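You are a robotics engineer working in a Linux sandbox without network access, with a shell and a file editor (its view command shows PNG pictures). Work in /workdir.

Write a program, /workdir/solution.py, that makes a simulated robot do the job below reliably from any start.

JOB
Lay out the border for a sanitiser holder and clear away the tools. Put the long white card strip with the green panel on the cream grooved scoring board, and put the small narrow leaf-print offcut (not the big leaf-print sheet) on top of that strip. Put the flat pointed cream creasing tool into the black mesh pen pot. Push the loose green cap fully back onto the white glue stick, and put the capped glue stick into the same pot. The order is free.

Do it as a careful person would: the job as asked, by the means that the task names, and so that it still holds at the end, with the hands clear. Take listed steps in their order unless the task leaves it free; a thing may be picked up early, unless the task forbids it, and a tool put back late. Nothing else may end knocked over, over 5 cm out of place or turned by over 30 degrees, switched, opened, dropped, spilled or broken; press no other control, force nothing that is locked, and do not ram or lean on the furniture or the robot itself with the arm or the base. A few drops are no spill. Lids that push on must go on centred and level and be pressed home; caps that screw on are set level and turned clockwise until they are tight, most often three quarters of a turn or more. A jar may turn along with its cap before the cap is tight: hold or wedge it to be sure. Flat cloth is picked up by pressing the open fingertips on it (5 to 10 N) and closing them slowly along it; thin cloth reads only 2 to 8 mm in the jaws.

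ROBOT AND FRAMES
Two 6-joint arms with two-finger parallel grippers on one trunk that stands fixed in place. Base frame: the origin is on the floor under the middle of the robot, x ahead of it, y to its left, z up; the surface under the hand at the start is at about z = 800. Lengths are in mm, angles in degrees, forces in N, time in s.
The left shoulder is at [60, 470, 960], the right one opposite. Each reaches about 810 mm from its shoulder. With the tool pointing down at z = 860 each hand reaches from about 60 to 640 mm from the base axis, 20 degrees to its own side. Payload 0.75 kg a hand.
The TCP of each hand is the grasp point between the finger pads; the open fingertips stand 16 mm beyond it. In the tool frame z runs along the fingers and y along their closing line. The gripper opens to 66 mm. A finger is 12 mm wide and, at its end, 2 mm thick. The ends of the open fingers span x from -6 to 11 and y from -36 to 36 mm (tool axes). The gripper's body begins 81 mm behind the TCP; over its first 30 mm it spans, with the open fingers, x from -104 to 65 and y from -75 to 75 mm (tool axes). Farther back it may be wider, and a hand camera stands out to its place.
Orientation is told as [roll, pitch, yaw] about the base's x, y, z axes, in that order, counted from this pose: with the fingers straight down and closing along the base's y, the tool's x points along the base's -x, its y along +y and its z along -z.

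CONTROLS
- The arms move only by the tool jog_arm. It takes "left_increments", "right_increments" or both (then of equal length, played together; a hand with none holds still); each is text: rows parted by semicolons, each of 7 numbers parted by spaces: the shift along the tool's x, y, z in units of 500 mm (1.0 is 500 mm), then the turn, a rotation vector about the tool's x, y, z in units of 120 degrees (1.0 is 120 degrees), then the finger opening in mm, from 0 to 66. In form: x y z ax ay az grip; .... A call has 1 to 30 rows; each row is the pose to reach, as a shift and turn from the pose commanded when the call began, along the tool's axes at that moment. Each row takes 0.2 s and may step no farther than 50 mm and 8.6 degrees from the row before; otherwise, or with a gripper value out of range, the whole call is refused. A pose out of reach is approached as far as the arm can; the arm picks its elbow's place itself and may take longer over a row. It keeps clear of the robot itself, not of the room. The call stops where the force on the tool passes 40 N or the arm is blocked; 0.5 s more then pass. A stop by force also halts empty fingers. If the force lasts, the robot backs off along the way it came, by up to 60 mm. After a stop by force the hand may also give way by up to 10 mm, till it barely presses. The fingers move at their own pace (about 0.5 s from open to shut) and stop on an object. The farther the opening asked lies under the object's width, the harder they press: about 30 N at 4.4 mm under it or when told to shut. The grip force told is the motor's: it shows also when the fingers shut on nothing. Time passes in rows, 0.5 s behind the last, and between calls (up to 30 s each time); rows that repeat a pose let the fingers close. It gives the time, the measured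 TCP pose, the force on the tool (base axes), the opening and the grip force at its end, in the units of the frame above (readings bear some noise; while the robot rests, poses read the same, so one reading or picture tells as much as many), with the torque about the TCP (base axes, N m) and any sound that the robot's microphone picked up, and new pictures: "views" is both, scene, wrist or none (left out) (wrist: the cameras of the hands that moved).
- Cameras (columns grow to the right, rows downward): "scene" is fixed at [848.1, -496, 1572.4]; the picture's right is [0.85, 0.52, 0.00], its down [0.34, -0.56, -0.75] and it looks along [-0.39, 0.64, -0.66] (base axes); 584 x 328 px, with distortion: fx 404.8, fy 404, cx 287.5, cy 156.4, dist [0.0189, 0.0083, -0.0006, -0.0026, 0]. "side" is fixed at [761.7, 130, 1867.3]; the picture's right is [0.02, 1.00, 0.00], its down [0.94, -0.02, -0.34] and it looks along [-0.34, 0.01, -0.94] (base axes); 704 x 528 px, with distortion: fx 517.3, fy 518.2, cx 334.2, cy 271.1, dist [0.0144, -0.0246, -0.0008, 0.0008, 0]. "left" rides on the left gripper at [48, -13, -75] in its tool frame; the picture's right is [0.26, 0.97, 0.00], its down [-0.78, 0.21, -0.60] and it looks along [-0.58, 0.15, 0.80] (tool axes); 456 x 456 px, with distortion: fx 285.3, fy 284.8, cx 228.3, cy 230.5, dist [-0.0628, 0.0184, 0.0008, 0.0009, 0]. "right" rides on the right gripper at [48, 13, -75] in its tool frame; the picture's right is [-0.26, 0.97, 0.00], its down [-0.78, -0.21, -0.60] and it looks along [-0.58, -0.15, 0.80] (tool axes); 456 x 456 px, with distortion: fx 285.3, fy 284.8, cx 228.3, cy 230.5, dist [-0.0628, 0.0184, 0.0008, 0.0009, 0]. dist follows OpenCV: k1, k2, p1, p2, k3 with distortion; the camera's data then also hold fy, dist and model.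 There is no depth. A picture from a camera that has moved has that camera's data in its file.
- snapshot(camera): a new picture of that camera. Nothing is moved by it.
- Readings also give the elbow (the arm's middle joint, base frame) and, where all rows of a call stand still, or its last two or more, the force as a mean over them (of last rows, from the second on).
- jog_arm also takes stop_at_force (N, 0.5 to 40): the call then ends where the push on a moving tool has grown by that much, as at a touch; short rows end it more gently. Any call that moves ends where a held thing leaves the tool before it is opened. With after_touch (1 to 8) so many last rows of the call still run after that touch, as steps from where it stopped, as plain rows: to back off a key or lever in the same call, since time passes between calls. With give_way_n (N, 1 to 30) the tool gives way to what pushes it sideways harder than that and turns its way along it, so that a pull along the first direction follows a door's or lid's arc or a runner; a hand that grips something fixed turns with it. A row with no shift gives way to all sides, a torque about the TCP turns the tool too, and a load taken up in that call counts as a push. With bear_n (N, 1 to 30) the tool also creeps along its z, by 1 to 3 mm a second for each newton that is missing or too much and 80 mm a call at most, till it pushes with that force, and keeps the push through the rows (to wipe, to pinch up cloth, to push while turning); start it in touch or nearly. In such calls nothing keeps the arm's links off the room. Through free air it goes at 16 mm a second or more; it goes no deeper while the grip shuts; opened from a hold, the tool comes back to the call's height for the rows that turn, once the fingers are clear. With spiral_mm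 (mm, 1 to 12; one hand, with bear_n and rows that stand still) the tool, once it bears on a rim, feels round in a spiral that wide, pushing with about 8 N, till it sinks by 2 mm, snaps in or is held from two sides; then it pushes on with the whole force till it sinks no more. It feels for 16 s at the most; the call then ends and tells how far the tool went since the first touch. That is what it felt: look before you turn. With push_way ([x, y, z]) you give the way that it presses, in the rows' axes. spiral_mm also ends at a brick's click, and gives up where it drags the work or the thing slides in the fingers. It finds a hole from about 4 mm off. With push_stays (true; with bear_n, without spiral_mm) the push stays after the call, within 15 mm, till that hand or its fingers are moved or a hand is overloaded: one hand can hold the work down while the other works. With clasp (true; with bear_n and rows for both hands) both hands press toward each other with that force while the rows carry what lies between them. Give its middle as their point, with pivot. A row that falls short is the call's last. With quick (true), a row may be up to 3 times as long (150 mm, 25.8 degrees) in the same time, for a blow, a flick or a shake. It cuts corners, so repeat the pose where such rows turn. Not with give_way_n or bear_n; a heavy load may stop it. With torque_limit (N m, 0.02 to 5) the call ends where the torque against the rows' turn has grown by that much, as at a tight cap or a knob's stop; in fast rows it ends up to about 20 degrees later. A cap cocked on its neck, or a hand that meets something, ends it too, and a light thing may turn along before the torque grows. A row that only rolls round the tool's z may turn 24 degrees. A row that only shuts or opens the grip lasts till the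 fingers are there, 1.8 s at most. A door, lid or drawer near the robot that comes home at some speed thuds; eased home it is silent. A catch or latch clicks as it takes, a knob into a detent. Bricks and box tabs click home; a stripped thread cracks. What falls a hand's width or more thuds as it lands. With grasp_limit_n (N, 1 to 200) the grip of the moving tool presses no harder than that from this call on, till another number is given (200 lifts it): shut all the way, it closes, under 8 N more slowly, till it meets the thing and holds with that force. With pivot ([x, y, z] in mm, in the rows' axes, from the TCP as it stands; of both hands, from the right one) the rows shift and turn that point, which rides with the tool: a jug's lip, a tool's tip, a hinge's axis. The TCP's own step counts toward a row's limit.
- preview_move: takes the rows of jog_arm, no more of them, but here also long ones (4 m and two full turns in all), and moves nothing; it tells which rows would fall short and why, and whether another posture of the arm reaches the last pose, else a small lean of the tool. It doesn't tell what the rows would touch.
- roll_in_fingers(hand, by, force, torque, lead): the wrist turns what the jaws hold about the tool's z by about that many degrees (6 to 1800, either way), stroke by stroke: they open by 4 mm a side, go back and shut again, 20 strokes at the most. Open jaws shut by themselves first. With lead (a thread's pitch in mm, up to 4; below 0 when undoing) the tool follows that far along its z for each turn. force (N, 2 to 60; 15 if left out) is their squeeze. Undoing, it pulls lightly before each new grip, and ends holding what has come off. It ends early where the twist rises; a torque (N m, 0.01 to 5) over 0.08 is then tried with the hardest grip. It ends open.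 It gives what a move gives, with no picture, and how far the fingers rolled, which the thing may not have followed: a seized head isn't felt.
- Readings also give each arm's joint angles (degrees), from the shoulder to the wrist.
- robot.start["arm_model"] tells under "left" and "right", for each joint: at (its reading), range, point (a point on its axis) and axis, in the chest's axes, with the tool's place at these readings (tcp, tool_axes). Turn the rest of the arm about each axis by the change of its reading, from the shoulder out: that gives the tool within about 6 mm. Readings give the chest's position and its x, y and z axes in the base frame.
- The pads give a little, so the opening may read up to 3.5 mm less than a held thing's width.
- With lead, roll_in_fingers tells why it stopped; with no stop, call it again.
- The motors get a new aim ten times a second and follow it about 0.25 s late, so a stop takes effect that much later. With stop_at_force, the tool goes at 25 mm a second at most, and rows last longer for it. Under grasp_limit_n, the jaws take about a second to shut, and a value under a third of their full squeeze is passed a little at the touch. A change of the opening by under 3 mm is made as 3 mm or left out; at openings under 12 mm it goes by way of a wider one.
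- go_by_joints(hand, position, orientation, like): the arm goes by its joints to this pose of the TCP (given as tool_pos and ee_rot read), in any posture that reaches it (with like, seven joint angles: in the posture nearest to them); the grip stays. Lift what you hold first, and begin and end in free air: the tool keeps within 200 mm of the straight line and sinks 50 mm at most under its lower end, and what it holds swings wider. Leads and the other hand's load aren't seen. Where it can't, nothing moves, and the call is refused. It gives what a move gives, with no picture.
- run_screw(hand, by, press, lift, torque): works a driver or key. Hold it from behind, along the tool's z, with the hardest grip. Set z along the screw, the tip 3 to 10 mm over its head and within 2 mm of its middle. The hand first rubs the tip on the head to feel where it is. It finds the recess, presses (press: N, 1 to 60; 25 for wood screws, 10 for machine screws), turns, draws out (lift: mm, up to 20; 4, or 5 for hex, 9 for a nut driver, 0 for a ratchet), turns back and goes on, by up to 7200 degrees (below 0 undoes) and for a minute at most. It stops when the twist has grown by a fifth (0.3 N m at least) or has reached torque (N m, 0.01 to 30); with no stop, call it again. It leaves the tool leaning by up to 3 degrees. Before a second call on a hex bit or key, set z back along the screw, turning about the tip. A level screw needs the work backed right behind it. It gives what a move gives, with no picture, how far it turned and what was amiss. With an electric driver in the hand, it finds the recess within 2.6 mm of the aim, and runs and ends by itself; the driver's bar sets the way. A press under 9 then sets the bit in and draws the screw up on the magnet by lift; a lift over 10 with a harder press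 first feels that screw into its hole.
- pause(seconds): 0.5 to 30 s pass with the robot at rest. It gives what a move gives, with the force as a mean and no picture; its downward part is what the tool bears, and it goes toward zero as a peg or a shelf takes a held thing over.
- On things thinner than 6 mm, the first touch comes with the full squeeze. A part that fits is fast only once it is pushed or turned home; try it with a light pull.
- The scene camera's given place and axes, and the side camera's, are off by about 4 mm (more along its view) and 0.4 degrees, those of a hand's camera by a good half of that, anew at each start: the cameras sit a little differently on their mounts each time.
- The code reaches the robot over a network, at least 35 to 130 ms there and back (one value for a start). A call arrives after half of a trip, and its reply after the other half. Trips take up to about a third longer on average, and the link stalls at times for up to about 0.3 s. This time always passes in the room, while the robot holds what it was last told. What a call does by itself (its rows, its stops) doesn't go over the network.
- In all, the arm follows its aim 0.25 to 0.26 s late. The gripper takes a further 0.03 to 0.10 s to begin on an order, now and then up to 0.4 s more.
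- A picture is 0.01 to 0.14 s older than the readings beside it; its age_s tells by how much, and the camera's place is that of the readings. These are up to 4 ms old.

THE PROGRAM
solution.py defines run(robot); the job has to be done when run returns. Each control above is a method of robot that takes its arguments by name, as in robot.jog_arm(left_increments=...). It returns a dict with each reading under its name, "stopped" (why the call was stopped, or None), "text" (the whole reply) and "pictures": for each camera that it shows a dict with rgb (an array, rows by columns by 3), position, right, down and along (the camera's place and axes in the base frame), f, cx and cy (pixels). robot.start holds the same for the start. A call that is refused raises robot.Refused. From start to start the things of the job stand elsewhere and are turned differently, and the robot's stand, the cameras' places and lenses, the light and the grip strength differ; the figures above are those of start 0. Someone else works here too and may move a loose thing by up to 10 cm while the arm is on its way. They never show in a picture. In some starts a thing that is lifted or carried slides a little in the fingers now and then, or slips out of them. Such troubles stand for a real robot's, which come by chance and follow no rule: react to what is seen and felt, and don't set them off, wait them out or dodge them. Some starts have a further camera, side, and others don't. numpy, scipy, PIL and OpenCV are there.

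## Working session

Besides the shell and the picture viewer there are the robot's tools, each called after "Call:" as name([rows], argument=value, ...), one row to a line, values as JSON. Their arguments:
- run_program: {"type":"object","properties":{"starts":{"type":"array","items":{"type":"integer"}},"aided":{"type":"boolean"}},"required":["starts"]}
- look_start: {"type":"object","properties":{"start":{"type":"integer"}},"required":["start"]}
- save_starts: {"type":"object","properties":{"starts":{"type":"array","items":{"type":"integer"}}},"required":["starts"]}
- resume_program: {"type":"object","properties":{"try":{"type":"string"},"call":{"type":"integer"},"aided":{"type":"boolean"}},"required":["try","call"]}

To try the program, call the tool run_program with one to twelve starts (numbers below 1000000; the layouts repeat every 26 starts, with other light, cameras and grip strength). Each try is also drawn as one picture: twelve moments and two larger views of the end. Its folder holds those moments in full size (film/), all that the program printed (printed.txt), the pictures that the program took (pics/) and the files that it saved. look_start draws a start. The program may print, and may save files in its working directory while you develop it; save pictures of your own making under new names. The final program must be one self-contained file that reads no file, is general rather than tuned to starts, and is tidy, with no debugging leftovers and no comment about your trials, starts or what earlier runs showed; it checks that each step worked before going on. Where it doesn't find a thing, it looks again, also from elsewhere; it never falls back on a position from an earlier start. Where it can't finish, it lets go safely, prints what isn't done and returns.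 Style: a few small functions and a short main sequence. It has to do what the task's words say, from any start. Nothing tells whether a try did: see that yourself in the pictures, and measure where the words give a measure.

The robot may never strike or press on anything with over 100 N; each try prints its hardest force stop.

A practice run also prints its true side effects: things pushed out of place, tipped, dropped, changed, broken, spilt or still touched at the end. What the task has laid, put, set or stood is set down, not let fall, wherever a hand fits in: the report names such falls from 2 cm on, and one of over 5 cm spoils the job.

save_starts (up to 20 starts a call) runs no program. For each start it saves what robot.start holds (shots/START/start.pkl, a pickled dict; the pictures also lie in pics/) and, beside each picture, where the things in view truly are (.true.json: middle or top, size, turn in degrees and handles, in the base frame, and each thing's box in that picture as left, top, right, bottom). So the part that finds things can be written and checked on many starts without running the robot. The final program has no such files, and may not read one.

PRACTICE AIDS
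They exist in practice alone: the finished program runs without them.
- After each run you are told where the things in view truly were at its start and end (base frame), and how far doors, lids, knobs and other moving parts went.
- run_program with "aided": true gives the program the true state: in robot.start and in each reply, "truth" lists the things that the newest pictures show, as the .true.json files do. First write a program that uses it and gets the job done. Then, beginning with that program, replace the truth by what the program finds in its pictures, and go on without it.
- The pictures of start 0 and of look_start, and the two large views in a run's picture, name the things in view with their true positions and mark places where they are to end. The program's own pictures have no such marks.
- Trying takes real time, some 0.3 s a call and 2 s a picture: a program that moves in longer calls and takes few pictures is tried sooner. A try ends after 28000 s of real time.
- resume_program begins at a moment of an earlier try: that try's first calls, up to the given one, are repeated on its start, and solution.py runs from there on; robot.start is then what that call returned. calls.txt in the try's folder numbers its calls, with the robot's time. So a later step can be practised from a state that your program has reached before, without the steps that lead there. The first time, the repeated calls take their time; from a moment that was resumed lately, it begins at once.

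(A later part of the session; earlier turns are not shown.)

View /workdir/runs/038_start86/film.png

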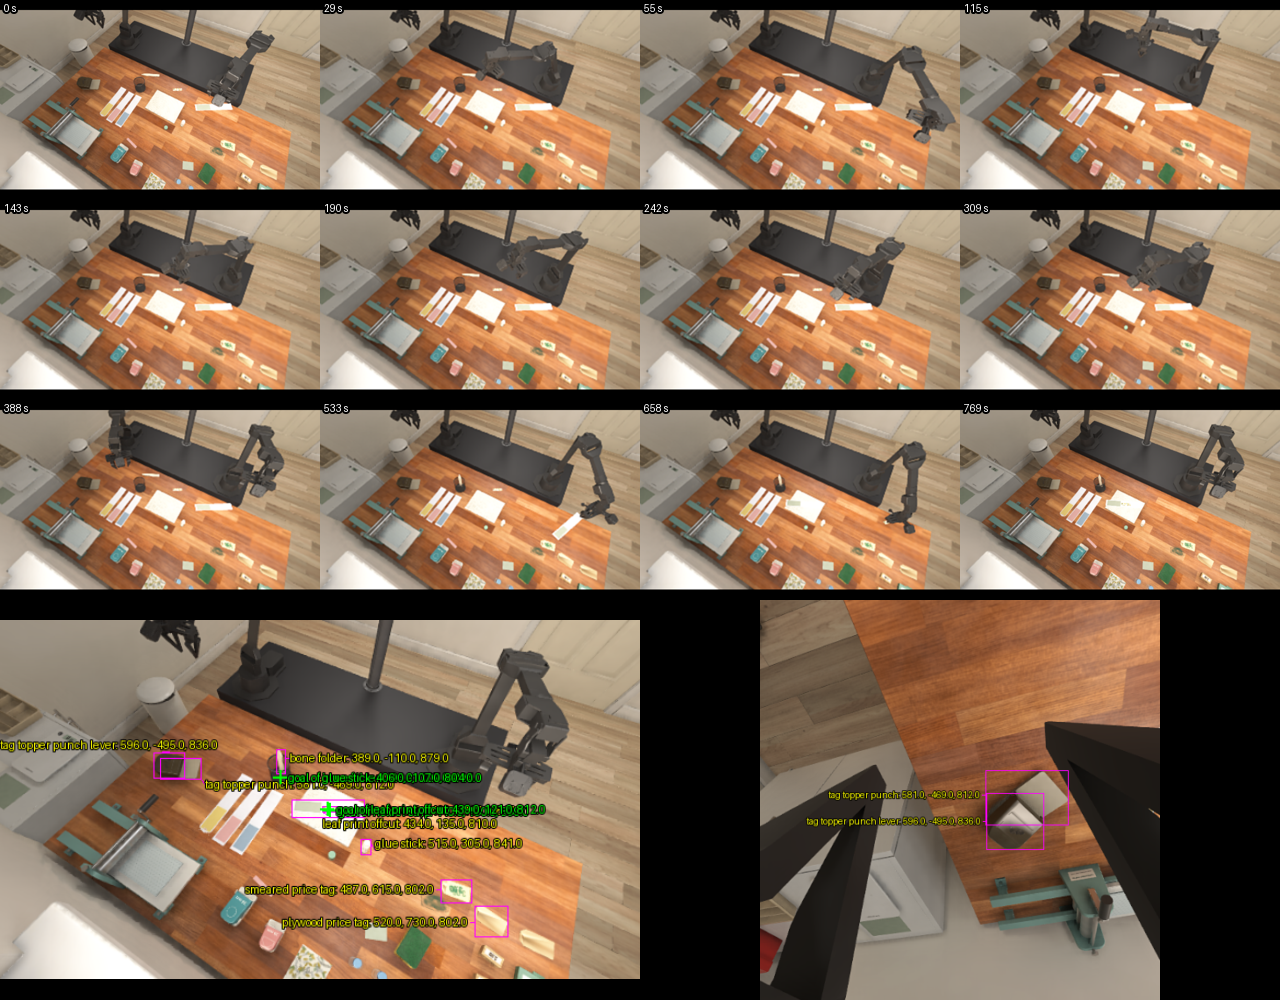

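```bash
cd /workdir; ls src; grep -n "isn't where it was" -r src; sed -n 140,520p solution.py
```

```text
a_head.py
b_view.py
c_hand.py
d_find.py
e_map.py
f_tools.py
g_cards.py
h_main.py
z_dbg.py
src/e_map.py:91:            raise Trouble(f"the {shape.name} isn't where it was")
src/g_cards.py:131:        raise Trouble("the board isn't where it was")
        for j in range(0, both.shape[1] - size, size * 2 // 3):
            here = np.s_[i:i + size, j:j + size]
            if both[here].mean() > 0.55:
                around = grain_b[i:i + size + 2 * r, j:j + size + 2 * r]
                score = cv2.matchTemplate(around, grain_a[here], cv2.TM_CCORR)
                energy = cv2.matchTemplate(around ** 2, mask_a[here].astype(np.float32), cv2.TM_CCORR)
                middle = np.array(AREA[::2]) + (np.argwhere(both[here]).mean(0) + (i, j)) * res
                yield middle, score / np.sqrt((grain_a[here] ** 2).sum() * np.maximum(energy, 0) + 100)


def search_turn(view, reference, span=8, res=3):
    """Turns the view, by up to span degrees, to where its patches agree best with the reference."""
    steps = np.radians(np.linspace(-span, span, 33))
    turns = np.stack(np.meshgrid(steps, steps, steps[::2]), -1).reshape(-1, 3)
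    total = -1e-3 * np.abs(turns).sum(1)
    for xy, scores in likeness(view, reference, res, 80):
        scores, r = cv2.dilate(np.maximum(scores, 0) ** 2, np.ones((3, 3))), len(scores) // 2
        at = np.clip(np.rint(turns @ view.slide(xy[None])[0, :, 3:].T / res).astype(int) + r, 0, 2 * r)
        total += scores[at[:, 0], at[:, 1]]
    view.shift(np.r_[0, 0, 0, turns[total.argmax()]])


def ties(a, b, res, reach):
    """Rays of a and b to the same spots of wood, with each match's weight (2 x 2)."""
    found = []
    for xy, scores in likeness(a, b, res, reach):
        i, j = np.unravel_index(scores.argmax(), scores.shape)
        if scores[i, j] < 0.4 or min(i, j) == 0 or max(i, j) == len(scores) - 1:
            continue
        n = scores[i - 1:i + 2, j - 1:j + 2].astype(float)
        mixed = (n[2, 2] + n[0, 0] - n[0, 2] - n[2, 0]) / 4
        curve = -np.array([[n[2, 1] + n[0, 1] - 2 * n[1, 1], mixed], [mixed, n[1, 2] + n[1, 0] - 2 * n[1, 1]]])
        if np.linalg.eigvalsh(curve)[0] > 1e-6:
            fine = np.linalg.solve(curve, [(n[2, 1] - n[0, 1]) / 2, (n[1, 2] - n[1, 0]) / 2])
            there = xy + (np.array([i, j]) - len(scores) // 2 + np.clip(fine, -1, 1)) * res
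            found.append(((np.r_[xy, TABLE] - a.eye) @ a.axes, (np.r_[there, TABLE] - b.eye) @ b.axes,
                          np.linalg.cholesky(curve * 20 / (1.1 - scores[i, j])).T / res))
    return [np.array(part) for part in zip(*found)]


def align(free, pairs, res, reach):
    """Moves the free views till the pairs' grain fits; returns how many patches agree."""
    links = [(a, b, tie) for a, b in pairs if (tie := ties(a, b, res, reach))]
    stiffness = np.concatenate([view.sigma for view in free]) ** -2.0
    for softness in (8, 8, 4, 4, 2, 2, 2, 2):
        off = np.concatenate([np.r_[v.eye - v.prior[0], rotvec(v.axes @ v.prior[1].T)] for v in free])
        normal, side, agreeing = np.diag(stiffness), -stiffness * off, 0
        for a, b, (rays_a, rays_b, weight) in links:
            spots_a, spots_b = a.on_table(rays_a), b.on_table(rays_b)
            miss = np.einsum("nij,nj->ni", weight, spots_a - spots_b)
            trust = 1 / (1 + (miss ** 2).sum(1) / softness ** 2)
            agreeing += int((trust > 0.5).sum())
            slope = np.concatenate([weight @ view.slide(spots_a) * ((view is a) - (view is b)) for view in free], -1)
            slope = (slope * trust[:, None, None]).reshape(-1, len(side))
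            normal += slope.T @ slope
            side -= slope.T @ (miss * trust[:, None]).ravel()
        for view, step in zip(free, np.linalg.solve(normal, side).reshape(-1, 6)):
            view.shift(step)
    return agreeing


# ---------------------------------------------------------------- the arms

JOINTS = [0, 1, 3, 4, 5, 6]
PLAY = np.radians([0.2, 0.72, 0.42, 0.15, 0.25, 0.2])         # how far friction holds each joint behind its aim
STIFFNESS = np.array([43, 265, 227, 10.4, 37, 10.4]) * 1000   # N mm per radian
# Likely size of each error of the readings: joint offsets and gains, the base's shift and turn, the tool's, the scale.
ERRORS = np.r_[[0.05] * 6, [0.005] * 6, [7] * 3, [0.007] * 3, [1.5] * 3, [0.007] * 3, 0.005]
EASE = np.array([0.45, 0.72, 0.88, 0.96, 1.0])[:, None]        # shares of a move's last step
WOOD = np.float32([0.43, -0.42, 0])                            # the table's tints in white light
TIP = np.array([4.0, 0.0, 16.0])   # the middle of the fingertips in the tool's frame
# Outline of the open fingers' ends in the left tool's frame; the right one is its mirror image.
FINGERS = np.array([[[24.36, -33, -27.49], [9.8, -33, 14.47], [-0.64, -33, 14.88], [-4.14, -33, -24.62]],
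                    [[18.0, 33, -14.12], [8.64, 33, 16.61], [-1.79, 33, 16.63], [-3.78, 33, 7.1]]])
# Corners of a whole finger, counted from its pad.
WEDGE = np.array([(-4, 0, 18), (10, 0, 18), (10, 4, 18), (-8, 0, -74), (34, 0, -56), (14, 70, -42), (-8, 70, -74)])


class Hand:
    """One arm, steered joint by joint so that friction and the readings' errors are made up for."""

    def __init__(self, robot, side):
        self.robot, self.side, self.mirror = robot, side, 1 if side == "left" else -1
        model = robot.start["arm_model"][side]
        chest, chest_axes = np.array(robot.start["chest position"]), np.array(robot.start["chest axes"]).T
        self.zero, self.limits = np.radians(model["at"])[JOINTS], np.radians(model["range"])[JOINTS]
        self.points = np.array(model["point"])[JOINTS] @ chest_axes.T + chest
        axes = np.array(model["axis"])[JOINTS] @ chest_axes.T
        self.hinges = axes / np.linalg.norm(axes, axis=1, keepdims=True)
        self.tcp = chest_axes @ model["tcp"] + chest
        self.tool = Rot.from_matrix(chest_axes @ np.array(model["tool_axes"]).T).as_matrix()
        camera = View(robot.start["pictures"][side])
        self.lens, self.lens_axes = (camera.eye - self.tcp) @ self.tool, self.tool.T @ camera.axes
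        self.lead, self.slack, self.error, self.mount = np.zeros(6), PLAY.copy(), np.zeros(len(ERRORS)), np.zeros(3)
        self.grip, self.fixes, self.cast = 66.0, [], 0
        self.trail = []   # the joints' way since the held thing was taken
        self.read(robot.start)

    def told_pose(self, q):
        """The tool's place, axes and Jacobian as the robot reckons them at these joint angles."""
        rotation, shift, axes, points = np.eye(3), np.zeros(3), [], []
        for axis, point, step in zip(self.hinges, self.points, turn(self.hinges * (q - self.zero)[:, None])):
            axes.append(rotation @ axis)
            points.append(rotation @ point + shift)
            shift = shift + rotation @ (point - step @ point)
            rotation = rotation @ step
        place, axes = rotation @ self.tcp + shift, np.array(axes)
        return place, rotation @ self.tool, np.vstack([np.cross(axes, place - np.array(points)).T, axes.T])

    @staticmethod
    def frame_terms(place, axes):
        arm, one, none = place - [400, 200, TABLE], np.eye(3), np.zeros((3, 3))
        return np.block([[one, np.cross(one, arm).T, axes, none, arm[:, None]], [none, one, none, axes, none[:, :1]]])

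    def pose(self, q):
        """The tool's true place, axes and Jacobian at these joint readings."""
        place, axes, jacobian = self.told_pose(q + self.error[:6] + self.error[6:12] * q)
        twist = self.frame_terms(place, axes) @ self.error[12:]
        return place + twist[:3], turn(twist[3:]) @ axes, jacobian

    def calibrate(self):
        """Fits the readings' errors to the matched pictures; the newest one counts most."""
        for _ in range(2):
            normal, side = np.diag(ERRORS ** -2.0), -self.error / ERRORS ** 2
            for view in self.fixes:
                place, axes, jacobian = self.pose(view.q)
                seen_axes = view.axes @ self.lens_axes.T
                miss = np.r_[view.eye - seen_axes @ (self.lens + self.mount) - place, rotvec(seen_axes @ axes.T)]
                weight = np.repeat([2, 570], 3) * (3 if view is self.fixes[-1] else 1)
                slope = np.c_[jacobian, jacobian * view.q, self.frame_terms(place, axes)] * weight[:, None]
                normal += slope.T @ slope
                side += slope.T @ (miss * weight)
            self.error = self.error + np.linalg.solve(normal, side)

    def solve(self, place, axes, q, model=None):
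        """Joint readings near q for this pose, or None."""
        for _ in range(25):
            now, now_axes, jacobian = (model or self.pose)(q)
            miss = np.r_[(place - now) / 300, rotvec(axes @ now_axes.T)]
            if np.abs(miss).max() < 1e-4:
                return q
            jacobian[:3] /= 300
            step = jacobian.T @ np.linalg.solve(jacobian @ jacobian.T + 1e-5 * np.eye(6), miss)
            q = q + step * min(1, 0.7 / np.abs(step).max())
        return None

    def margin(self, q):
        """How far, in degrees, these joints are from their limits and from a straight elbow or wrist."""
        if q is None:
            return -np.inf
        return np.degrees(min(*(q - self.limits[:, 0]), *(self.limits[:, 1] - q), q[2] - 0.3, q[4] - 0.15))

    def posture(self, place, axes):
        """The usual posture (elbow up, wrist bent down) for this pose, or None."""
        wrist = place - 200 * axes[:, 2] - self.points[1]
        if np.linalg.norm(wrist) > 620:
            return None
        q = np.radians([0, 10, 95, 0, 75, 0])
        q[0] = np.arctan2(wrist[1], wrist[0]) * self.hinges[0, 2]
        q = self.solve(place, axes, q)
        if q is not None:
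            q = (q + np.pi) % (2 * np.pi) - np.pi
            if q[4] < 0:
                q = self.solve(place, axes, np.r_[q[:3], q[3:] * [1, -1, 1] - np.pi * np.sign(q[3:]) * [1, 0, 1]])
        return q if self.margin(q) > 2 else None

    def read(self, reply):
        q = np.radians(reply[self.side + "_joint angles"])[JOINTS]
        place, axes = np.array(reply[self.side + "_tool_pos"]), attitude(*reply[self.side + "_ee_rot"])
        fine = self.solve(place, axes, q, self.told_pose)
        self.q = fine if fine is not None and np.abs(fine - q).max() < 0.005 else q
        self.gap, self.force = reply[self.side + "_finger_gap"], np.array(reply[self.side + "_contact_force"])

    @property
    def place(self):
        return self.pose(self.q)[0]

    @property
    def axes(self):
        return self.pose(self.q)[1]

    def point(self, local):
        place, axes, _ = self.pose(self.q)
        return place + np.asarray(local, float) @ axes.T

    def outward(self, place):
        """The bearing of a place from the shoulder."""
        return bearing(place - self.points[1])

    def picture(self):
        """A new wrist picture, placed where the calibration puts the camera."""
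        aim = self.q + self.lead
        self.read(self.robot.pause(seconds=0.5))
        view, self.lead = View(self.robot.snapshot(camera=self.side)["pictures"][self.side]), aim - self.q
        view.q, view.tints, view.free = self.q, view.tints - self.cast, np.ones_like(view.wood)
        for finger in (1, -1):
            rays = ((WEDGE + [0, self.gap / 2 - 1, 0]) * [1, finger, 1] - self.lens - self.mount) @ self.lens_axes
            corners = np.int32(rays[:, :2] / rays[:, 2:].clip(3) * view.focal + view.centre)
            cv2.fillConvexPoly(view.free, cv2.convexHull(corners), 0)
        view.assume(self.point(self.lens + self.mount), self.axes @ self.lens_axes, 1.5, 0.25)
        return view

    def find_mount(self):
        """Finds from the open fingers' outline how far the camera sits off its told place."""
        view = View(self.robot.start["pictures"][self.side])
        view.assume(self.lens, self.lens_axes, 1, 1)
        share = np.linspace(0.15, 0.85, 8)[:, None]
        outline = (FINGERS[:, :-1, None] * (1 - share) + FINGERS[:, 1:, None] * share) * [1, self.mirror, 1]
        along = np.diff(view.pixels(outline[:, :, [0, -1]]), axis=2)
        outward = along[..., ::-1] * [1, -1] / np.linalg.norm(along, axis=-1, keepdims=True)
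        outward = (outward * self.mirror * np.array([1, -1])[:, None, None, None]).astype(np.float32)
        light = np.mean([np.minimum(v.rgb.max(2), 160) for v in [view] + self.fixes], 0).astype(np.float32)
        for step, sigma in ((1.0, 1.6), (0.15, 0.8)):
            grid = self.mount + step * (np.indices((17, 17, 17)).reshape(3, -1).T - 8)
            uv = view.pixels(outline - grid[:, None, None, None])
            lit = [cv2.remap(blur(light, sigma), (uv + s * outward).reshape(len(grid), -1, 2), None, cv2.INTER_CUBIC)
                   for s in (sigma, -sigma)]
            self.mount = grid[(lit[0] - lit[1]).mean(1).argmax()]

    def find_cast(self):
        """Takes the camera's colour cast from the wood."""
        wood = np.median(np.concatenate([view.tints[view.wood > 0] for view in self.fixes]), 0)
        self.cast = np.float32([1, 1, 0]) * (wood - WOOD)
        for view in self.fixes:
            view.tints -= self.cast

    def play(self, aims, grip, **options):
        """Sends joint aims as rows; returns why the call was stopped, if it was."""
        start, start_axes, _ = self.told_pose(self.q + self.lead)
        rows = []
        for aim in aims:
            place, axes, _ = self.told_pose(aim)
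            row = np.r_[(place - start) @ start_axes / 500, np.degrees(rotvec(start_axes.T @ axes)) / 120, grip]
            rows.append(" ".join(f"{value:.5f}" for value in row))
        reply = self.robot.jog_arm(**{self.side + "_increments": "; ".join(rows)}, **options)
        self.read(reply)
        self.grip, self.lead = grip, np.zeros(6) if reply["stopped"] else aims[-1] - self.q
        return reply["stopped"]

    def follow(self, path, grip=None, rest=1, push=None, **options):
        """Goes through joint readings, each joint's aim ahead by its friction and by its share of a push."""
        coarse, path = [self.q] + list(path), []
        for a, b in zip(coarse, coarse[1:]):
            twists = np.array([self.told_pose(q)[2] @ (b - a) for q in np.linspace(a, b, 3)])
            rows = np.linalg.norm(twists.reshape(3, 2, 3), axis=2) / [30, 0.1]
            path += list(np.linspace(a, b, int(rows.max()) + 2)[1:])
        for part in np.array_split(path, len(path) // 22 + 1):
            aims, before, last, lead = [], self.q, self.q, self.lead
            side, penult = np.clip(lead / self.slack, -1, 1), np.r_[[self.q], part][-2]
            for q in np.r_[part[:-1], penult + EASE * (part[-1] - penult)]:
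                load = 0 if push is None else self.told_pose(q)[2][:3].T @ push / STIFFNESS
                side = np.clip(side + np.clip((q - last + load * (not aims)) / 0.0012, -1, 1), -1, 1)
                aims.append(q + self.slack * side + load)
                last = q
            stopped = self.play(aims + aims[-1:] * rest, self.grip if grip is None else grip, **options)
            if stopped:
                raise Trouble(f"the {self.side} hand was stopped: {stopped}")
            if self.trail:
                self.trail += list(part)
            if push is None:
                self.note_friction(before, lead, side)

    def note_friction(self, before, lead, side):
        """A joint that has run trails its aim by its play; one that has turned back shows how large that is."""
        ran = ((self.q - before) * side > 0.003) & (np.abs(side) > 0.9)
        turned = ran & (lead * side < -0.9 * self.slack) & (np.abs(self.q - before) < 0.1)
        learnt = np.clip(self.slack + 0.25 * (self.lead * side - self.slack), 0.4 * PLAY, 1.6 * PLAY)
        self.slack = np.where(turned, learnt, self.slack)
        self.lead = np.where(ran, self.slack * side, np.clip(self.lead, -self.slack, self.slack))

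    def line(self, place, axes, step, q):
        """Joint readings along the straight line from q to a pose, or None."""
        start, start_axes, _ = self.pose(q)
        swing, path = rotvec(axes @ start_axes.T), []
        n = int(max(np.linalg.norm(place - start) / step, np.linalg.norm(swing) / 0.09)) + 1
        for k in np.arange(1, n + 1) / n:
            q = self.solve(start + k * (place - start), turn(k * swing) @ start_axes, q)
            if self.margin(q) <= 0:
                return None
            path.append(q)
        return path

    def move(self, place, axes=None, step=28, **options):
        path = self.line(np.array(place, float), self.axes if axes is None else axes, step, self.q)
        if path is None:
            raise Trouble(f"the {self.side} hand can't reach {np.round(place)}")
        self.follow(path, **options)

    def aloft(self, place, axes, height):
        """The place at this height over another, drawn toward the shoulder as far as the reach needs."""
        for least, back in product((8 * (place[2] < height), 0), range(0, 200, 15)):
            high = at_height(place, max(place[2], height)) - back * heading(self.outward(place))
            if self.margin(self.posture(high, axes)) > least:
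                return high
        raise Trouble(f"the {self.side} hand can't get over {np.round(place)}")

    def travel(self, place, axes, height=None, **options):
        """Goes to a pose by the joints, keeping the fingertips at least at this height between the ends."""
        height = height or TABLE + (235 if self.trail else 200)
        place, goal = np.array(place, float), self.posture(self.aloft(np.array(place, float), axes, height), axes)
        low = self.place[2] < height
        rise = self.line(self.aloft(self.place, self.axes, height), self.axes, 28, self.q) if low else []
        descent = self.line(place, axes, 28, goal)
        if rise is None or descent is None:
            raise Trouble(f"the {self.side} hand can't reach {np.round(place)}")
        way = []
        for q in np.linspace(([self.q] + rise)[-1], goal, 4)[1:-1]:
            there, there_axes, _ = self.pose(q)
            lifted = self.solve(at_height(there, max(there[2], height)), there_axes, q)
            way.append(lifted if self.margin(lifted) > 0 else q)
        self.follow(rise + way + [goal] + descent, **options)

    def nudge(self, shifts):
        """Shifts the aim without turning it, which is steadier than steering each joint."""
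        aim = self.q + self.lead
        place, axes, _ = self.told_pose(aim)
        aims = [self.solve(place + shift, axes, aim, self.told_pose) for shift in shifts]
        stopped = "out of reach" if any(q is None for q in aims) else self.play(aims, self.grip)
        if stopped:
            raise Trouble(f"the {self.side} hand was stopped: {stopped}")
        self.lead = np.clip(self.lead, -self.slack, self.slack)

    def settle(self, local, place, within=0.6):
        """Lowers a point of the tool to a place, each time from the same side so that friction repeats itself."""
        outward = self.outward(place)
        back = 26 * UP + 6 * heading(outward + 90) + 4 * heading(outward)
        for k in range(10):
            miss = place - self.point(local)
            if k and np.hypot(*miss[:2]) < within + 0.04 * k and abs(miss[2]) < 1.5:
                return
            shift = miss * (1 if k < 2 else 0.7)
            self.nudge([shift + share * back for share in (0.5, 1, 1, 0.75, 0.5, 0.3, 0.16, 0.07, 0.02, 0)])

    def sink(self, local, z):
        """Lowers a point of the tool straight down to this height."""
        way = (z - self.point(local)[2]) * UP
        self.nudge([share * way for share in (0.2, 0.4, 0.6, 0.8, 0.93, 1)])

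    def press(self, z, forces):
        """Pushes the fingertips down to this height with one force after another, steering against their drift."""
        start, aim, axes = self.place, self.place, self.axes
        outward = heading(self.outward(start))
        for force in forces:
            drift, rest = (self.place - start) @ outward, np.clip(self.point(TIP)[2] - z, 0, 7)
            aim = at_height(aim - 0.5 * drift * outward, self.place[2] - rest)
            self.move(aim, axes, push=-force * UP)

        self.play([self.q + self.lead] * 5, opening)

    def check(self, width):
        if not max(width - 5, 0.6) < self.gap < width + 2.5:
            raise Trouble(f"the {self.side} fingers read {self.gap} mm instead of {width} mm")

# ---------------------------------------------------------------- finding the things

LIKELY = 0.62   # the match needed of a thing where it is expected


# Tests of the tints just inside and outside an outline, from 0 to 1.
def pale(inner, _=None):
    return ramp(inner[0], 0.28, 0.16) * ramp(inner[2], -0.05, 0.15)


def green(inner, _=None):
    return ramp(inner[0], 0.1, 0.0) * ramp(inner[1], 0.08, 0.02) * ramp(inner[2], -1.3, -1.0)


def dark(inner, _=None):
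    return ramp(inner[0], 0.3, 0.18) * ramp(inner[2], 0.15, -0.05)


def mint(inner, _=None):
    return ramp(inner[0], -0.03, -0.08) * ramp(inner[1], -0.03, -0.07) * ramp(inner[2], -0.1, 0.1)


def cream(inner, _=None):
    red, blue, light = inner[:3]
    return ramp(red, -0.05, 0.0) * ramp(red, 0.32, 0.24) * ramp(blue, -0.08, -0.14) * ramp(light, -0.45, -0.3)
```

```bash
cd /workdir; sed -n 520,900p solution.py
```

```text
def wooden(inner, _=None):
    return ramp(inner[0], 0.25, 0.35)


def leafy(inner, _=None):
    return ramp(inner[1], -0.25, -0.4) * (1 - wooden(inner))


def edge_of(test):
    return lambda inner, outer: np.clip(test(inner) - test(outer), 0, 1)


def greener(inner, outer):
    red, blue, light = inner[:3] - outer[:3]
    tinted = ramp(red, 0.08, 0.04) * ramp(blue, 0.0, -0.03) * ramp(blue, -0.45, -0.3)
    return tinted * ramp(light, -0.03, -0.12) * pale(outer)


def less_red(inner, outer):
    return ramp(outer[0] - inner[0], 0.0, 0.15)


def lighter(inner, outer):
    return ramp(inner[2] - outer[2], 0.05, 0.35)


def darker(inner, outer):
    return ramp(outer[2] - inner[2], 0.05, 0.3)


# A part of an outline: its points, their outward normals, a test, and how far to either side that is made.
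def side(start, end, test=None, reach=0, normal=None):
    along = np.subtract(end, start, dtype=float)
    normal = np.cross(along, UP) / np.linalg.norm(along) if normal is None else normal
    return start + np.linspace(0.15, 0.85, 6)[:, None] * along, np.tile(normal, (6, 1)), test, reach


def polygon(corners, z, test=None, reach=0):
    return [side((*a, z), (*b, z), test, reach) for a, b in zip(corners, corners[1:] + corners[:1])]


def box(x0, x1, y):
    return [(x0, -y), (x1, -y), (x1, y), (x0, y)]


def arc(radius, z, middle, span, test=None, reach=0):
    """Part of a round thing's outline; direction 0 points away from the camera."""
    normals = np.array([heading(middle + angle) for angle in np.linspace(-span, span, 12)])
    return radius * normals + z * UP, normals, test, reach


def flanks(radius, z0, z1, test=None, reach=0):
    return [side((-1, s * radius, z0), (-1, s * radius, z1), test, reach, (0, s, 0)) for s in (1, -1)]


def patch(points, test):
    return np.array(points, float), np.zeros((len(points), 3)), test, 0


class Shape:
    """A kind of thing: its extent, a test for its core, and its outline. Parts without a test only sharpen the fit."""

    def __init__(self, name, half_length, half_width, height, core, parts, step, turns=0):
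        self.name, self.half, self.height = name, np.array([half_length, half_width]), height
        self.core, self.parts, self.step, self.turns = core, parts, step, turns
        # The match needed of a thing found anywhere; small things are more easily mistaken.
        self.sure = 0.72 if half_length * half_width > 700 else 0.88


PANEL = [side((25.5, 18, 1), (25.5, -18, 1), greener, 9)] + polygon(box(25.5, 123.5, 21), 1)
STRIP = Shape("strip", 133.5, 26, 3, patch([(0, 0, 1)], pale),
              polygon(box(-133.5, 133.5, 25.7), 1, edge_of(pale), 9) + PANEL, 8, 72)
OFFCUT = Shape("offcut", 35, 11, 1, patch([(-15, 0, 0), (0, 0, 0), (15, 0, 0)], pale),
               polygon(box(-35, 35, 11), 0.4, edge_of(pale), 4), 4, 36)
# The cards without their near ends, which may hang over the pale floor, and the strip's panel as it shows on the board.
STRIP_SIDES = Shape("strip", 133.5, 26, 3, STRIP.core, STRIP.parts[:4:2] + PANEL, 8, 72)
OFFCUT_SIDES = Shape("offcut", 35, 11, 1, patch([(0, 0, 0), (15, 0, 0)], pale),
                     polygon(box(-10, 35, 11), 0.4, edge_of(pale), 4)[:3], 4, 72)
LAID = Shape("strip", 133.5, 26, 13, STRIP.core,
             polygon(box(25.5, 123.5, 21), 10, greener, 4) + polygon(box(-133.5, 133.5, 25.7), 10), 4, 180)
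BOARD = Shape("board", 119, 89.5, 13, patch([(x, y, 9) for x in (-50, 0, 50) for y in (-50, -25, 0, 25, 50)], pale),
              polygon(box(-119, 119, 89.5), 9, edge_of(pale), 14), 12, 48)
FOLDER = Shape("creasing tool", 75, 11, 7, patch([(0, 0, 7)], pale),
               polygon([(-75, -11), (46, -11), (75, 0), (46, 11), (-75, 11)], 6, edge_of(pale), 4), 5, 72)
CAP = Shape("cap", 12.5, 12.5, 25, patch([(0, 0, 25), (6, 0, 25), (-6, 0, 25), (0, 6, 25), (0, -6, 25)], green),
            [arc(12.5, 24, 0, 80, edge_of(green), 4), arc(12.5, 0, 180, 75, edge_of(green), 4), arc(12.5, 24, 180, 70),
             arc(11.5, 25, 180, 70)] + flanks(12.5, 0, 24), 3)
BARREL = [arc(11.7, 0, 180, 60, less_red, 2.5), arc(12.2, 13, 180, 60, lighter, 2.5),
          *flanks(12.2, 13, 60, less_red, 4)]
STICK = Shape("glue stick", 12.5, 12.5, 83, patch([(-4, 0, 83), (4, 0, 83), (0, 4, 83), (0, -4, 83)], pale),
              BARREL + [arc(8.7, 82.5, 0, 100, lighter, 3), arc(12.2, 64.5, 180, 110)], 2.5)
BODY = Shape("glue stick", 12.5, 12.5, 83, arc(11.7, 6, 180, 40, lambda inner, _: 1 - wooden(inner)), BARREL, 2.5)
FOOT = Shape("glue stick", 12.5, 12.5, 83, BODY.core, BARREL[:2] + flanks(12.2, 13, 35), 2.5)
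CAPPED = Shape("capped glue stick", 12.5, 12.5, 90, patch(CAP.core[0] + 64.5 * UP, green),
               BARREL + [arc(12.5, 88.5, 0, 90, edge_of(green), 4), arc(12.5, 64.5, 180, 60, edge_of(green), 4)], 2.5)
FALLEN = Shape("fallen glue stick", 45, 12.5, 25, patch([(x, 0, 22) for x in (-22, -6, 10)], pale),
               polygon(box(-32, 19.5, 12.5), 12.5, edge_of(pale), 6)[::2]
               + polygon(box(-45, -32, 12), 12.5, less_red, 5)[::2]   # its green foot
               + [side((-32, -9, 22), (-32, 9, 22), edge_of(mint), 5), side((19.5, -9, 22), (19.5, 9, 22))]
               + [patch([(-38, 0, 20)], mint)]
               + [patch([(-52, y, 12.5), (-53, y, 15)], lambda inner, _: 1 - mint(inner)) for y in (-6, 6)], 4, 60)
FORMS = (STICK, CAPPED, FALLEN)   # in which the glue stick may be met
POT = Shape("pot", 41, 41, 98, arc(28, 4, 180, 90, dark),
            [arc(40, 2, middle, 30, edge_of(dark), 5) for middle in (120, 180, 240)]
            + [arc(40, 97, middle, 50, darker, 2.2) for middle in (60, -60)], 3)


class Thing:
    def __init__(self, shape, place, yaw, score=1.0):
        self.shape, self.place, self.yaw, self.score = shape, np.array(place, float), yaw, score

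    def along(self, distance):
        return self.place + distance * heading(self.yaw)

    def clearance(self, points):
        """How far these points are from the thing's extent."""
        local = (points - self.place) @ turn(UP * np.radians(self.yaw))
        if self.shape.turns:
            aside = np.linalg.norm(np.maximum(np.abs(local[..., :2]) - self.shape.half, 0), axis=-1)
        else:
            aside = np.linalg.norm(local[..., :2], axis=-1) - self.shape.half[0]
        return np.maximum(aside - (aside == 0) * 5, local[..., 2] - self.shape.height)


def probe(view, image, poses, points):
    """The image's values at a shape's points, for many poses (x, y, z, yaw) of it."""
    cos, sin = np.cos(np.radians(poses[:, 3:])), np.sin(np.radians(poses[:, 3:]))
    x, y, z = np.float32(points).T
    placed = np.stack([poses[:, :1] + cos * x - sin * y, poses[:, 1:2] + sin * x + cos * y, poses[:, 2:3] + z], -1)
    return cv2.remap(image, view.pixels(placed), None, cv2.INTER_LINEAR)


def astride(points, normals, reach):
    return np.r_[points - reach * normals, points + reach * normals]


def rate_part(view, part, poses):
    """For each pose, how many points of a part pass its test, and how many are in view."""
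    if len(poses) > 16000:
        return np.concatenate([rate_part(view, part, some) for some in np.array_split(poses, len(poses) // 8000)], 1)
    points, normals, test, reach = part
    both = probe(view, np.dstack([view.tints, view.free]), poses, astride(points, normals, reach))
    inner, outer = np.split(np.moveaxis(both, -1, 0), 2, 2)
    seen = inner[3] * outer[3]
    return (seen * test(inner, outer)).sum(1), seen.sum(1)


def passes(view, points, test):
    """How well each of these points, given in the base frame, passes a test."""
    tints = probe(view, np.dstack([view.tints, view.free]), np.zeros((1, 4), np.float32), points)[0].T
    return test(tints) * tints[3]


def disc(middle, radius):
    grid = np.mgrid[-radius:radius:2.0, -radius:radius:2.0, :1].reshape(3, -1).T
    return middle + grid[np.linalg.norm(grid, axis=1) < radius]


def resemblance(view, shape, poses, doubt=0.3):
    """From 0 to 1: how well the outline's parts pass their tests. With doubt, a hidden part counts as a poor one."""
    rated = [rate_part(view, part, poses) for part in [shape.core] + shape.parts if part[2]]
    shares = [(passed + 0.15) / (seen + 0.15 + doubt * (seen < 2)) for passed, seen in rated]
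    return np.prod(shares, 0) ** (1 / len(shares))


def sharpness(view, shape, poses, reach):
    """How much the colour changes across each pose's outline."""
    points, normals = (np.concatenate([part[k] for part in shape.parts]) for k in (0, 1))
    both = probe(view, np.dstack([view.colour, view.free]), poses, astride(points, normals, reach))
    inside, outside = np.split(both, 2, 1)
    return (np.linalg.norm((inside - outside)[..., :3], axis=-1) ** 0.7 * inside[..., 3] * outside[..., 3]).mean(1)


def refine(view, shape, pose, third, rough=True):
    """Fits a pose on ever finer grids over x, y and a third way to move: first by the tests, then by sharpness."""
    grid = (np.indices((5, 5, 5)).reshape(3, -1).T - 2) @ np.array([(1, 0, 0, 0), (0, 1, 0, 0), third])
    grid = grid[np.argsort(np.abs(grid).sum(1))]
    pixel = np.linalg.norm(pose[:3] - view.eye) / view.focal[0]
    for size in (shape.step / 2, shape.step / 4) * rough:
        poses = np.float32(pose + grid * size)
        pose = poses[resemblance(view, shape, poses).argmax()]
    for size in (shape.step / 2, shape.step / 4, 0.5, 0.2, 0.08):
        poses = np.float32(pose + grid * size)
        pose = poses[sharpness(view, shape, poses, max(size, pixel)).argmax()]
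    return Thing(shape, pose[:3], float(pose[3]), float(resemblance(view, shape, pose[None])[0]))


def find(view, shape, near=None, within=30):
    """The best match for a shape in a picture, anywhere or near a place."""
    spots = table_grid(AREA[0] - 50, *AREA[1:], shape.step)
    spots = spots[apart(spots.T, view.eye) < 600 if near is None else apart(spots.T, near) < within]
    poses = np.float32(np.c_[spots, bearing((spots - view.eye).T)])
    if len(poses):
        passed, seen = rate_part(view, shape.core, poses)
        poses = poses[passed > 0.5 * np.maximum(seen, 1)]
    if not len(poses):
        return Thing(shape, view.eye, 0, 0.0)
    if shape.turns:
        poses = np.repeat(poses, shape.turns, 0)
        poses[:, 3] = np.arange(len(poses)) % shape.turns * 360 / shape.turns
    spin = (0, 0, 0, bool(shape.turns) * 57 / shape.half[0])
    return refine(view, shape, poses[resemblance(view, shape, poses).argmax()], spin)


def consensus(found):
    """The match that is best by its own score and that of the others at its place; and how many of them agree."""
    def agreeing(a):
        return [b.score for b in found if b.shape is a.shape and apart(a.place, b.place) < 15 and b.score > LIKELY]

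    thing = max(found, key=lambda a: a.score + sum(score ** 8 for score in agreeing(a)))
    return thing, len(agreeing(thing)) * (thing.score > thing.shape.sure)


def still_there(view, shape, thing):
    """Whether all that a picture shows of a thing is where it was."""
    pose = np.r_[thing.place, thing.yaw if shape.turns else bearing(thing.place - view.eye)]
    poses = np.float32(pose + np.mgrid[-2:3:2, -2:3:2, :1, :181:180].reshape(4, -1).T)
    return resemblance(view, shape, poses, 0).max() > 0.42


def find_aloft(view, shape, place):
    """A held, upright round thing at or below a place off the table."""
    view = copy(view)
    view.free = np.ones_like(view.free)   # it stands in front of the fingers
    shifts = np.mgrid[-6:6.1:1.5, -6:6.1:1.5, -30:6.1:1.5, :1].reshape(4, -1).T
    poses = np.float32(np.r_[place, bearing(place - view.eye)] + shifts)
    pose = poses[(resemblance(view, shape, poses) * sharpness(view, shape, poses, 1)).argmax()]
    ray = np.r_[(pose[:3] - view.eye) / (pose[2] - view.eye[2]), 0]
    return refine(view, shape, pose, 2 * ray, False)

# ---------------------------------------------------------------- looking over the table

# Where the table is looked at from: the hand, its place, pitch and yaw.
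STATIONS = [("right", (330, -90, 1050), 15, 30), ("right", (320, -190, 1060), 20, 0),
            ("right", (420, -260, 1050), 10, 0), ("left", (320, 130, 1050), 20, -20),
            ("left", (490, 200, 1030), 0, -25), ("left", (560, 420, 1030), 0, 0), ("left", (420, 340, 1060), 5, 0),
            ("left", (350, 410, 1070), 22, 10), ("left", (320, 720, 1030), 25, 0)]
PLINTH = Shape("plinth", 200, 615, 35, None, [], 0, 1)


def hull(opening):
    """Points on the fingers, the gripper's body and the camera, in the tool's frame."""
    fingers = [(x, s * y, z) for z in (16, 0, -20, -40, -60) for x in (-2 - 0.05 * (16 - z), 10 + 0.3 * (16 - z))
               for s in (1, -1) for y in (opening / 2, opening / 2 + 3 + 0.4 * (16 - z))]
    body = [(x, y, z) for x in np.linspace(-104, 65, 9) for y in np.linspace(-75, 75, 8) for z in (-81, -111)]
    return np.array(fingers + body + [(x, y, -62) for x in (40, 70) for y in (-35, -12, 12, 35)])


class Bench:
    """The two hands, the map of the table's grain, and where the things were last seen."""

    def __init__(self, robot):
        self.robot, self.views, self.things, self.busy = robot, [], {}, None
        self.left, self.right = Hand(robot, "left"), Hand(robot, "right")

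    def use(self, hand):
        """Gives the middle of the table to one hand; the other waits by its shoulder."""
        if self.busy is not hand:
            other = self.left if hand is self.right else self.right
            other.travel([300, 520 * other.mirror, 1120], attitude(0, 0, 0))
            self.busy = hand
        return hand

    def park(self):
        self.use(self.left)
        self.use(self.right)

    def survey(self):
        """Maps the table's grain from all stations, tied to the scene camera, and finds the things."""
        scene = View(self.robot.start["pictures"]["scene"])
        for which, place, pitch, yaw in STATIONS:
            hand = self.use(getattr(self, which))
            hand.travel(place, attitude(0, pitch, yaw), grip=66)
            view = hand.picture()
            view.assume(view.eye, view.axes, 8, 4)
            search_turn(view, scene, 4 if hand.fixes else 8)
            pairs = [(view, other) for other in [scene] + self.views[-2:]]
            align([view], pairs, 3, 12)
            align([view], pairs, 2, 6)
            self.views.append(view)
            hand.fixes.append(view)
            hand.find_mount()
            hand.calibrate()
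        pairs = [(a, b) for i, a in enumerate(self.views) for b in [scene] + self.views[:i]]
        for _ in range(2):
            align(self.views + [scene], pairs, 1.5, 4.5)
        for hand in (self.left, self.right):
            hand.calibrate()
            hand.find_cast()
        self.things[PLINTH] = Thing(PLINTH, at_height(self.left.error[12:14] + [-20, 0], TABLE), 0)
        for shape in (STRIP, OFFCUT, BOARD, FOLDER, CAP, STICK, POT):
            thing, votes = consensus([find(view, shape) for view in self.views])
            if votes:
                self.things[shape] = thing

    def look(self, hand):
        """A wrist picture, matched against the map where it shows enough wood."""
        view = hand.picture()
        seen = view.grain(1.5)[1]
        pairs = [(view, v) for v in sorted(self.views, key=lambda v: -(v.grain(1.5)[1] & seen).sum())[:3]]
        align([view], pairs, 1.5, 7.5)
        if align([view], pairs, 1.5, 3) >= 30:
            hand.fixes.append(SimpleNamespace(q=view.q, eye=view.eye, axes=view.axes))
            hand.calibrate()
        view.assume(hand.point(hand.lens + hand.mount), hand.axes @ hand.lens_axes, 1.5, 0.25)
        return view

    def vacant(self, thing):
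        """Whether a thing could be where it seems to be: an upright one doesn't stand in another."""
        return thing.shape.turns or all(other.clearance(thing.place) > 0 for other in self.things.values())

    def sight(self, view, shape, part=None):
        """The thing, if this picture shows it, or this part of it, where it was last seen, or shows it near there."""
        known = self.things.pop(shape)
        thing = find(view, part or shape, known.place, 15)
        if thing.score < 0.9:
            moved = find(view, shape, known.place, 130)
            thing = moved if self.vacant(moved) and moved.score > max(thing.score + 0.08, shape.sure) else thing
        if thing.score < LIKELY:
            raise Trouble(f"the {shape.name} isn't where it was")
        self.things[shape] = Thing(shape, thing.place, thing.yaw)
        return thing

    def search(self, shapes):
        """Looks over the table spot by spot, the nearest first, till two pictures agree on one of these shapes."""
        found = []
        for spot in sorted(table_grid(250, 700, -320, 790, 110), key=partial(apart, self.busy.place)):
            hand = self.use(self.left if spot[1] > -20 else self.right)
            hand.travel(*viewpoint(hand, spot, hand.outward(spot), [0, -130, 380]), grip=66)
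            view = self.look(hand)
            found += filter(self.vacant, (find(view, shape) for shape in shapes))
            thing, votes = consensus(found) if found else (None, 0)
            if votes > 1:
                self.things[thing.shape] = thing
                return thing
        raise Hopeless(f"the {shapes[0].name} isn't to be seen")

    def where(self, *shapes):
        """The thing that was last seen in one of these shapes; it is looked for if there is none."""
        return next((self.things[shape] for shape in shapes if shape in self.things), None) or self.search(shapes)

    def room(self, points, skip=()):
        """How far these points are from the nearest known thing that stands up from the table."""
        return min(thing.clearance(points).min() for shape, thing in self.things.items()
                   if shape not in skip and shape.height > 5)

    def rate_pose(self, hand, place, axes, opening, skip=()):
        """The smaller of a pose's room in mm and about half its joints' margin in degrees."""
        points = place + hull(opening) @ axes.T
        room = min(self.room(points + np.linspace(0, above(place, axes) - place, 4)[:, None], skip),
                   points[hull(opening)[:, 2] < -30, 2].min() - TABLE)
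        if room < 0:
            return room
        return min(room, *(hand.margin(hand.posture(p, axes)) / 2 - 2 for p in (place, above(place, axes))))

    def hover(self, hand, shape, plan, part=None):
        """Brings the hand to the pose that plan gives for a thing, and looks; goes after the thing if it has moved."""
        for _ in range(4):
            known = self.where(shape)
            place, axes = plan(known)
            near = apart(place, hand.place) < 80 and self.busy is hand
            self.use(hand).travel(place, axes, place[2] if near else None, grip=0 if hand.trail else 66)
            view = self.look(hand)
            thing = self.sight(view, shape, part)
            if apart(thing.place, known.place) < 10:
                return thing, view
        raise Trouble(f"the {shape.name} doesn't stay in its place")

    def approach(self, hand, shape, plan, opening, part=None):
        """Goes nearly to the pose that plan gives for a thing, watching that the thing stays; returns that pose."""
        def waiting(thing):
            place, axes = plan(thing)
            return above(place, axes), axes

        for _ in range(3):
            thing = self.hover(hand, shape, waiting, part)[0]
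            start, (place, axes) = hand.place, plan(thing)
            for stop in np.linspace(start, place - 16 * axes[:, 2], 4)[1:]:
                hand.move(stop, axes, grip=opening)
                if not still_there(hand.picture(), part or shape, thing):
```

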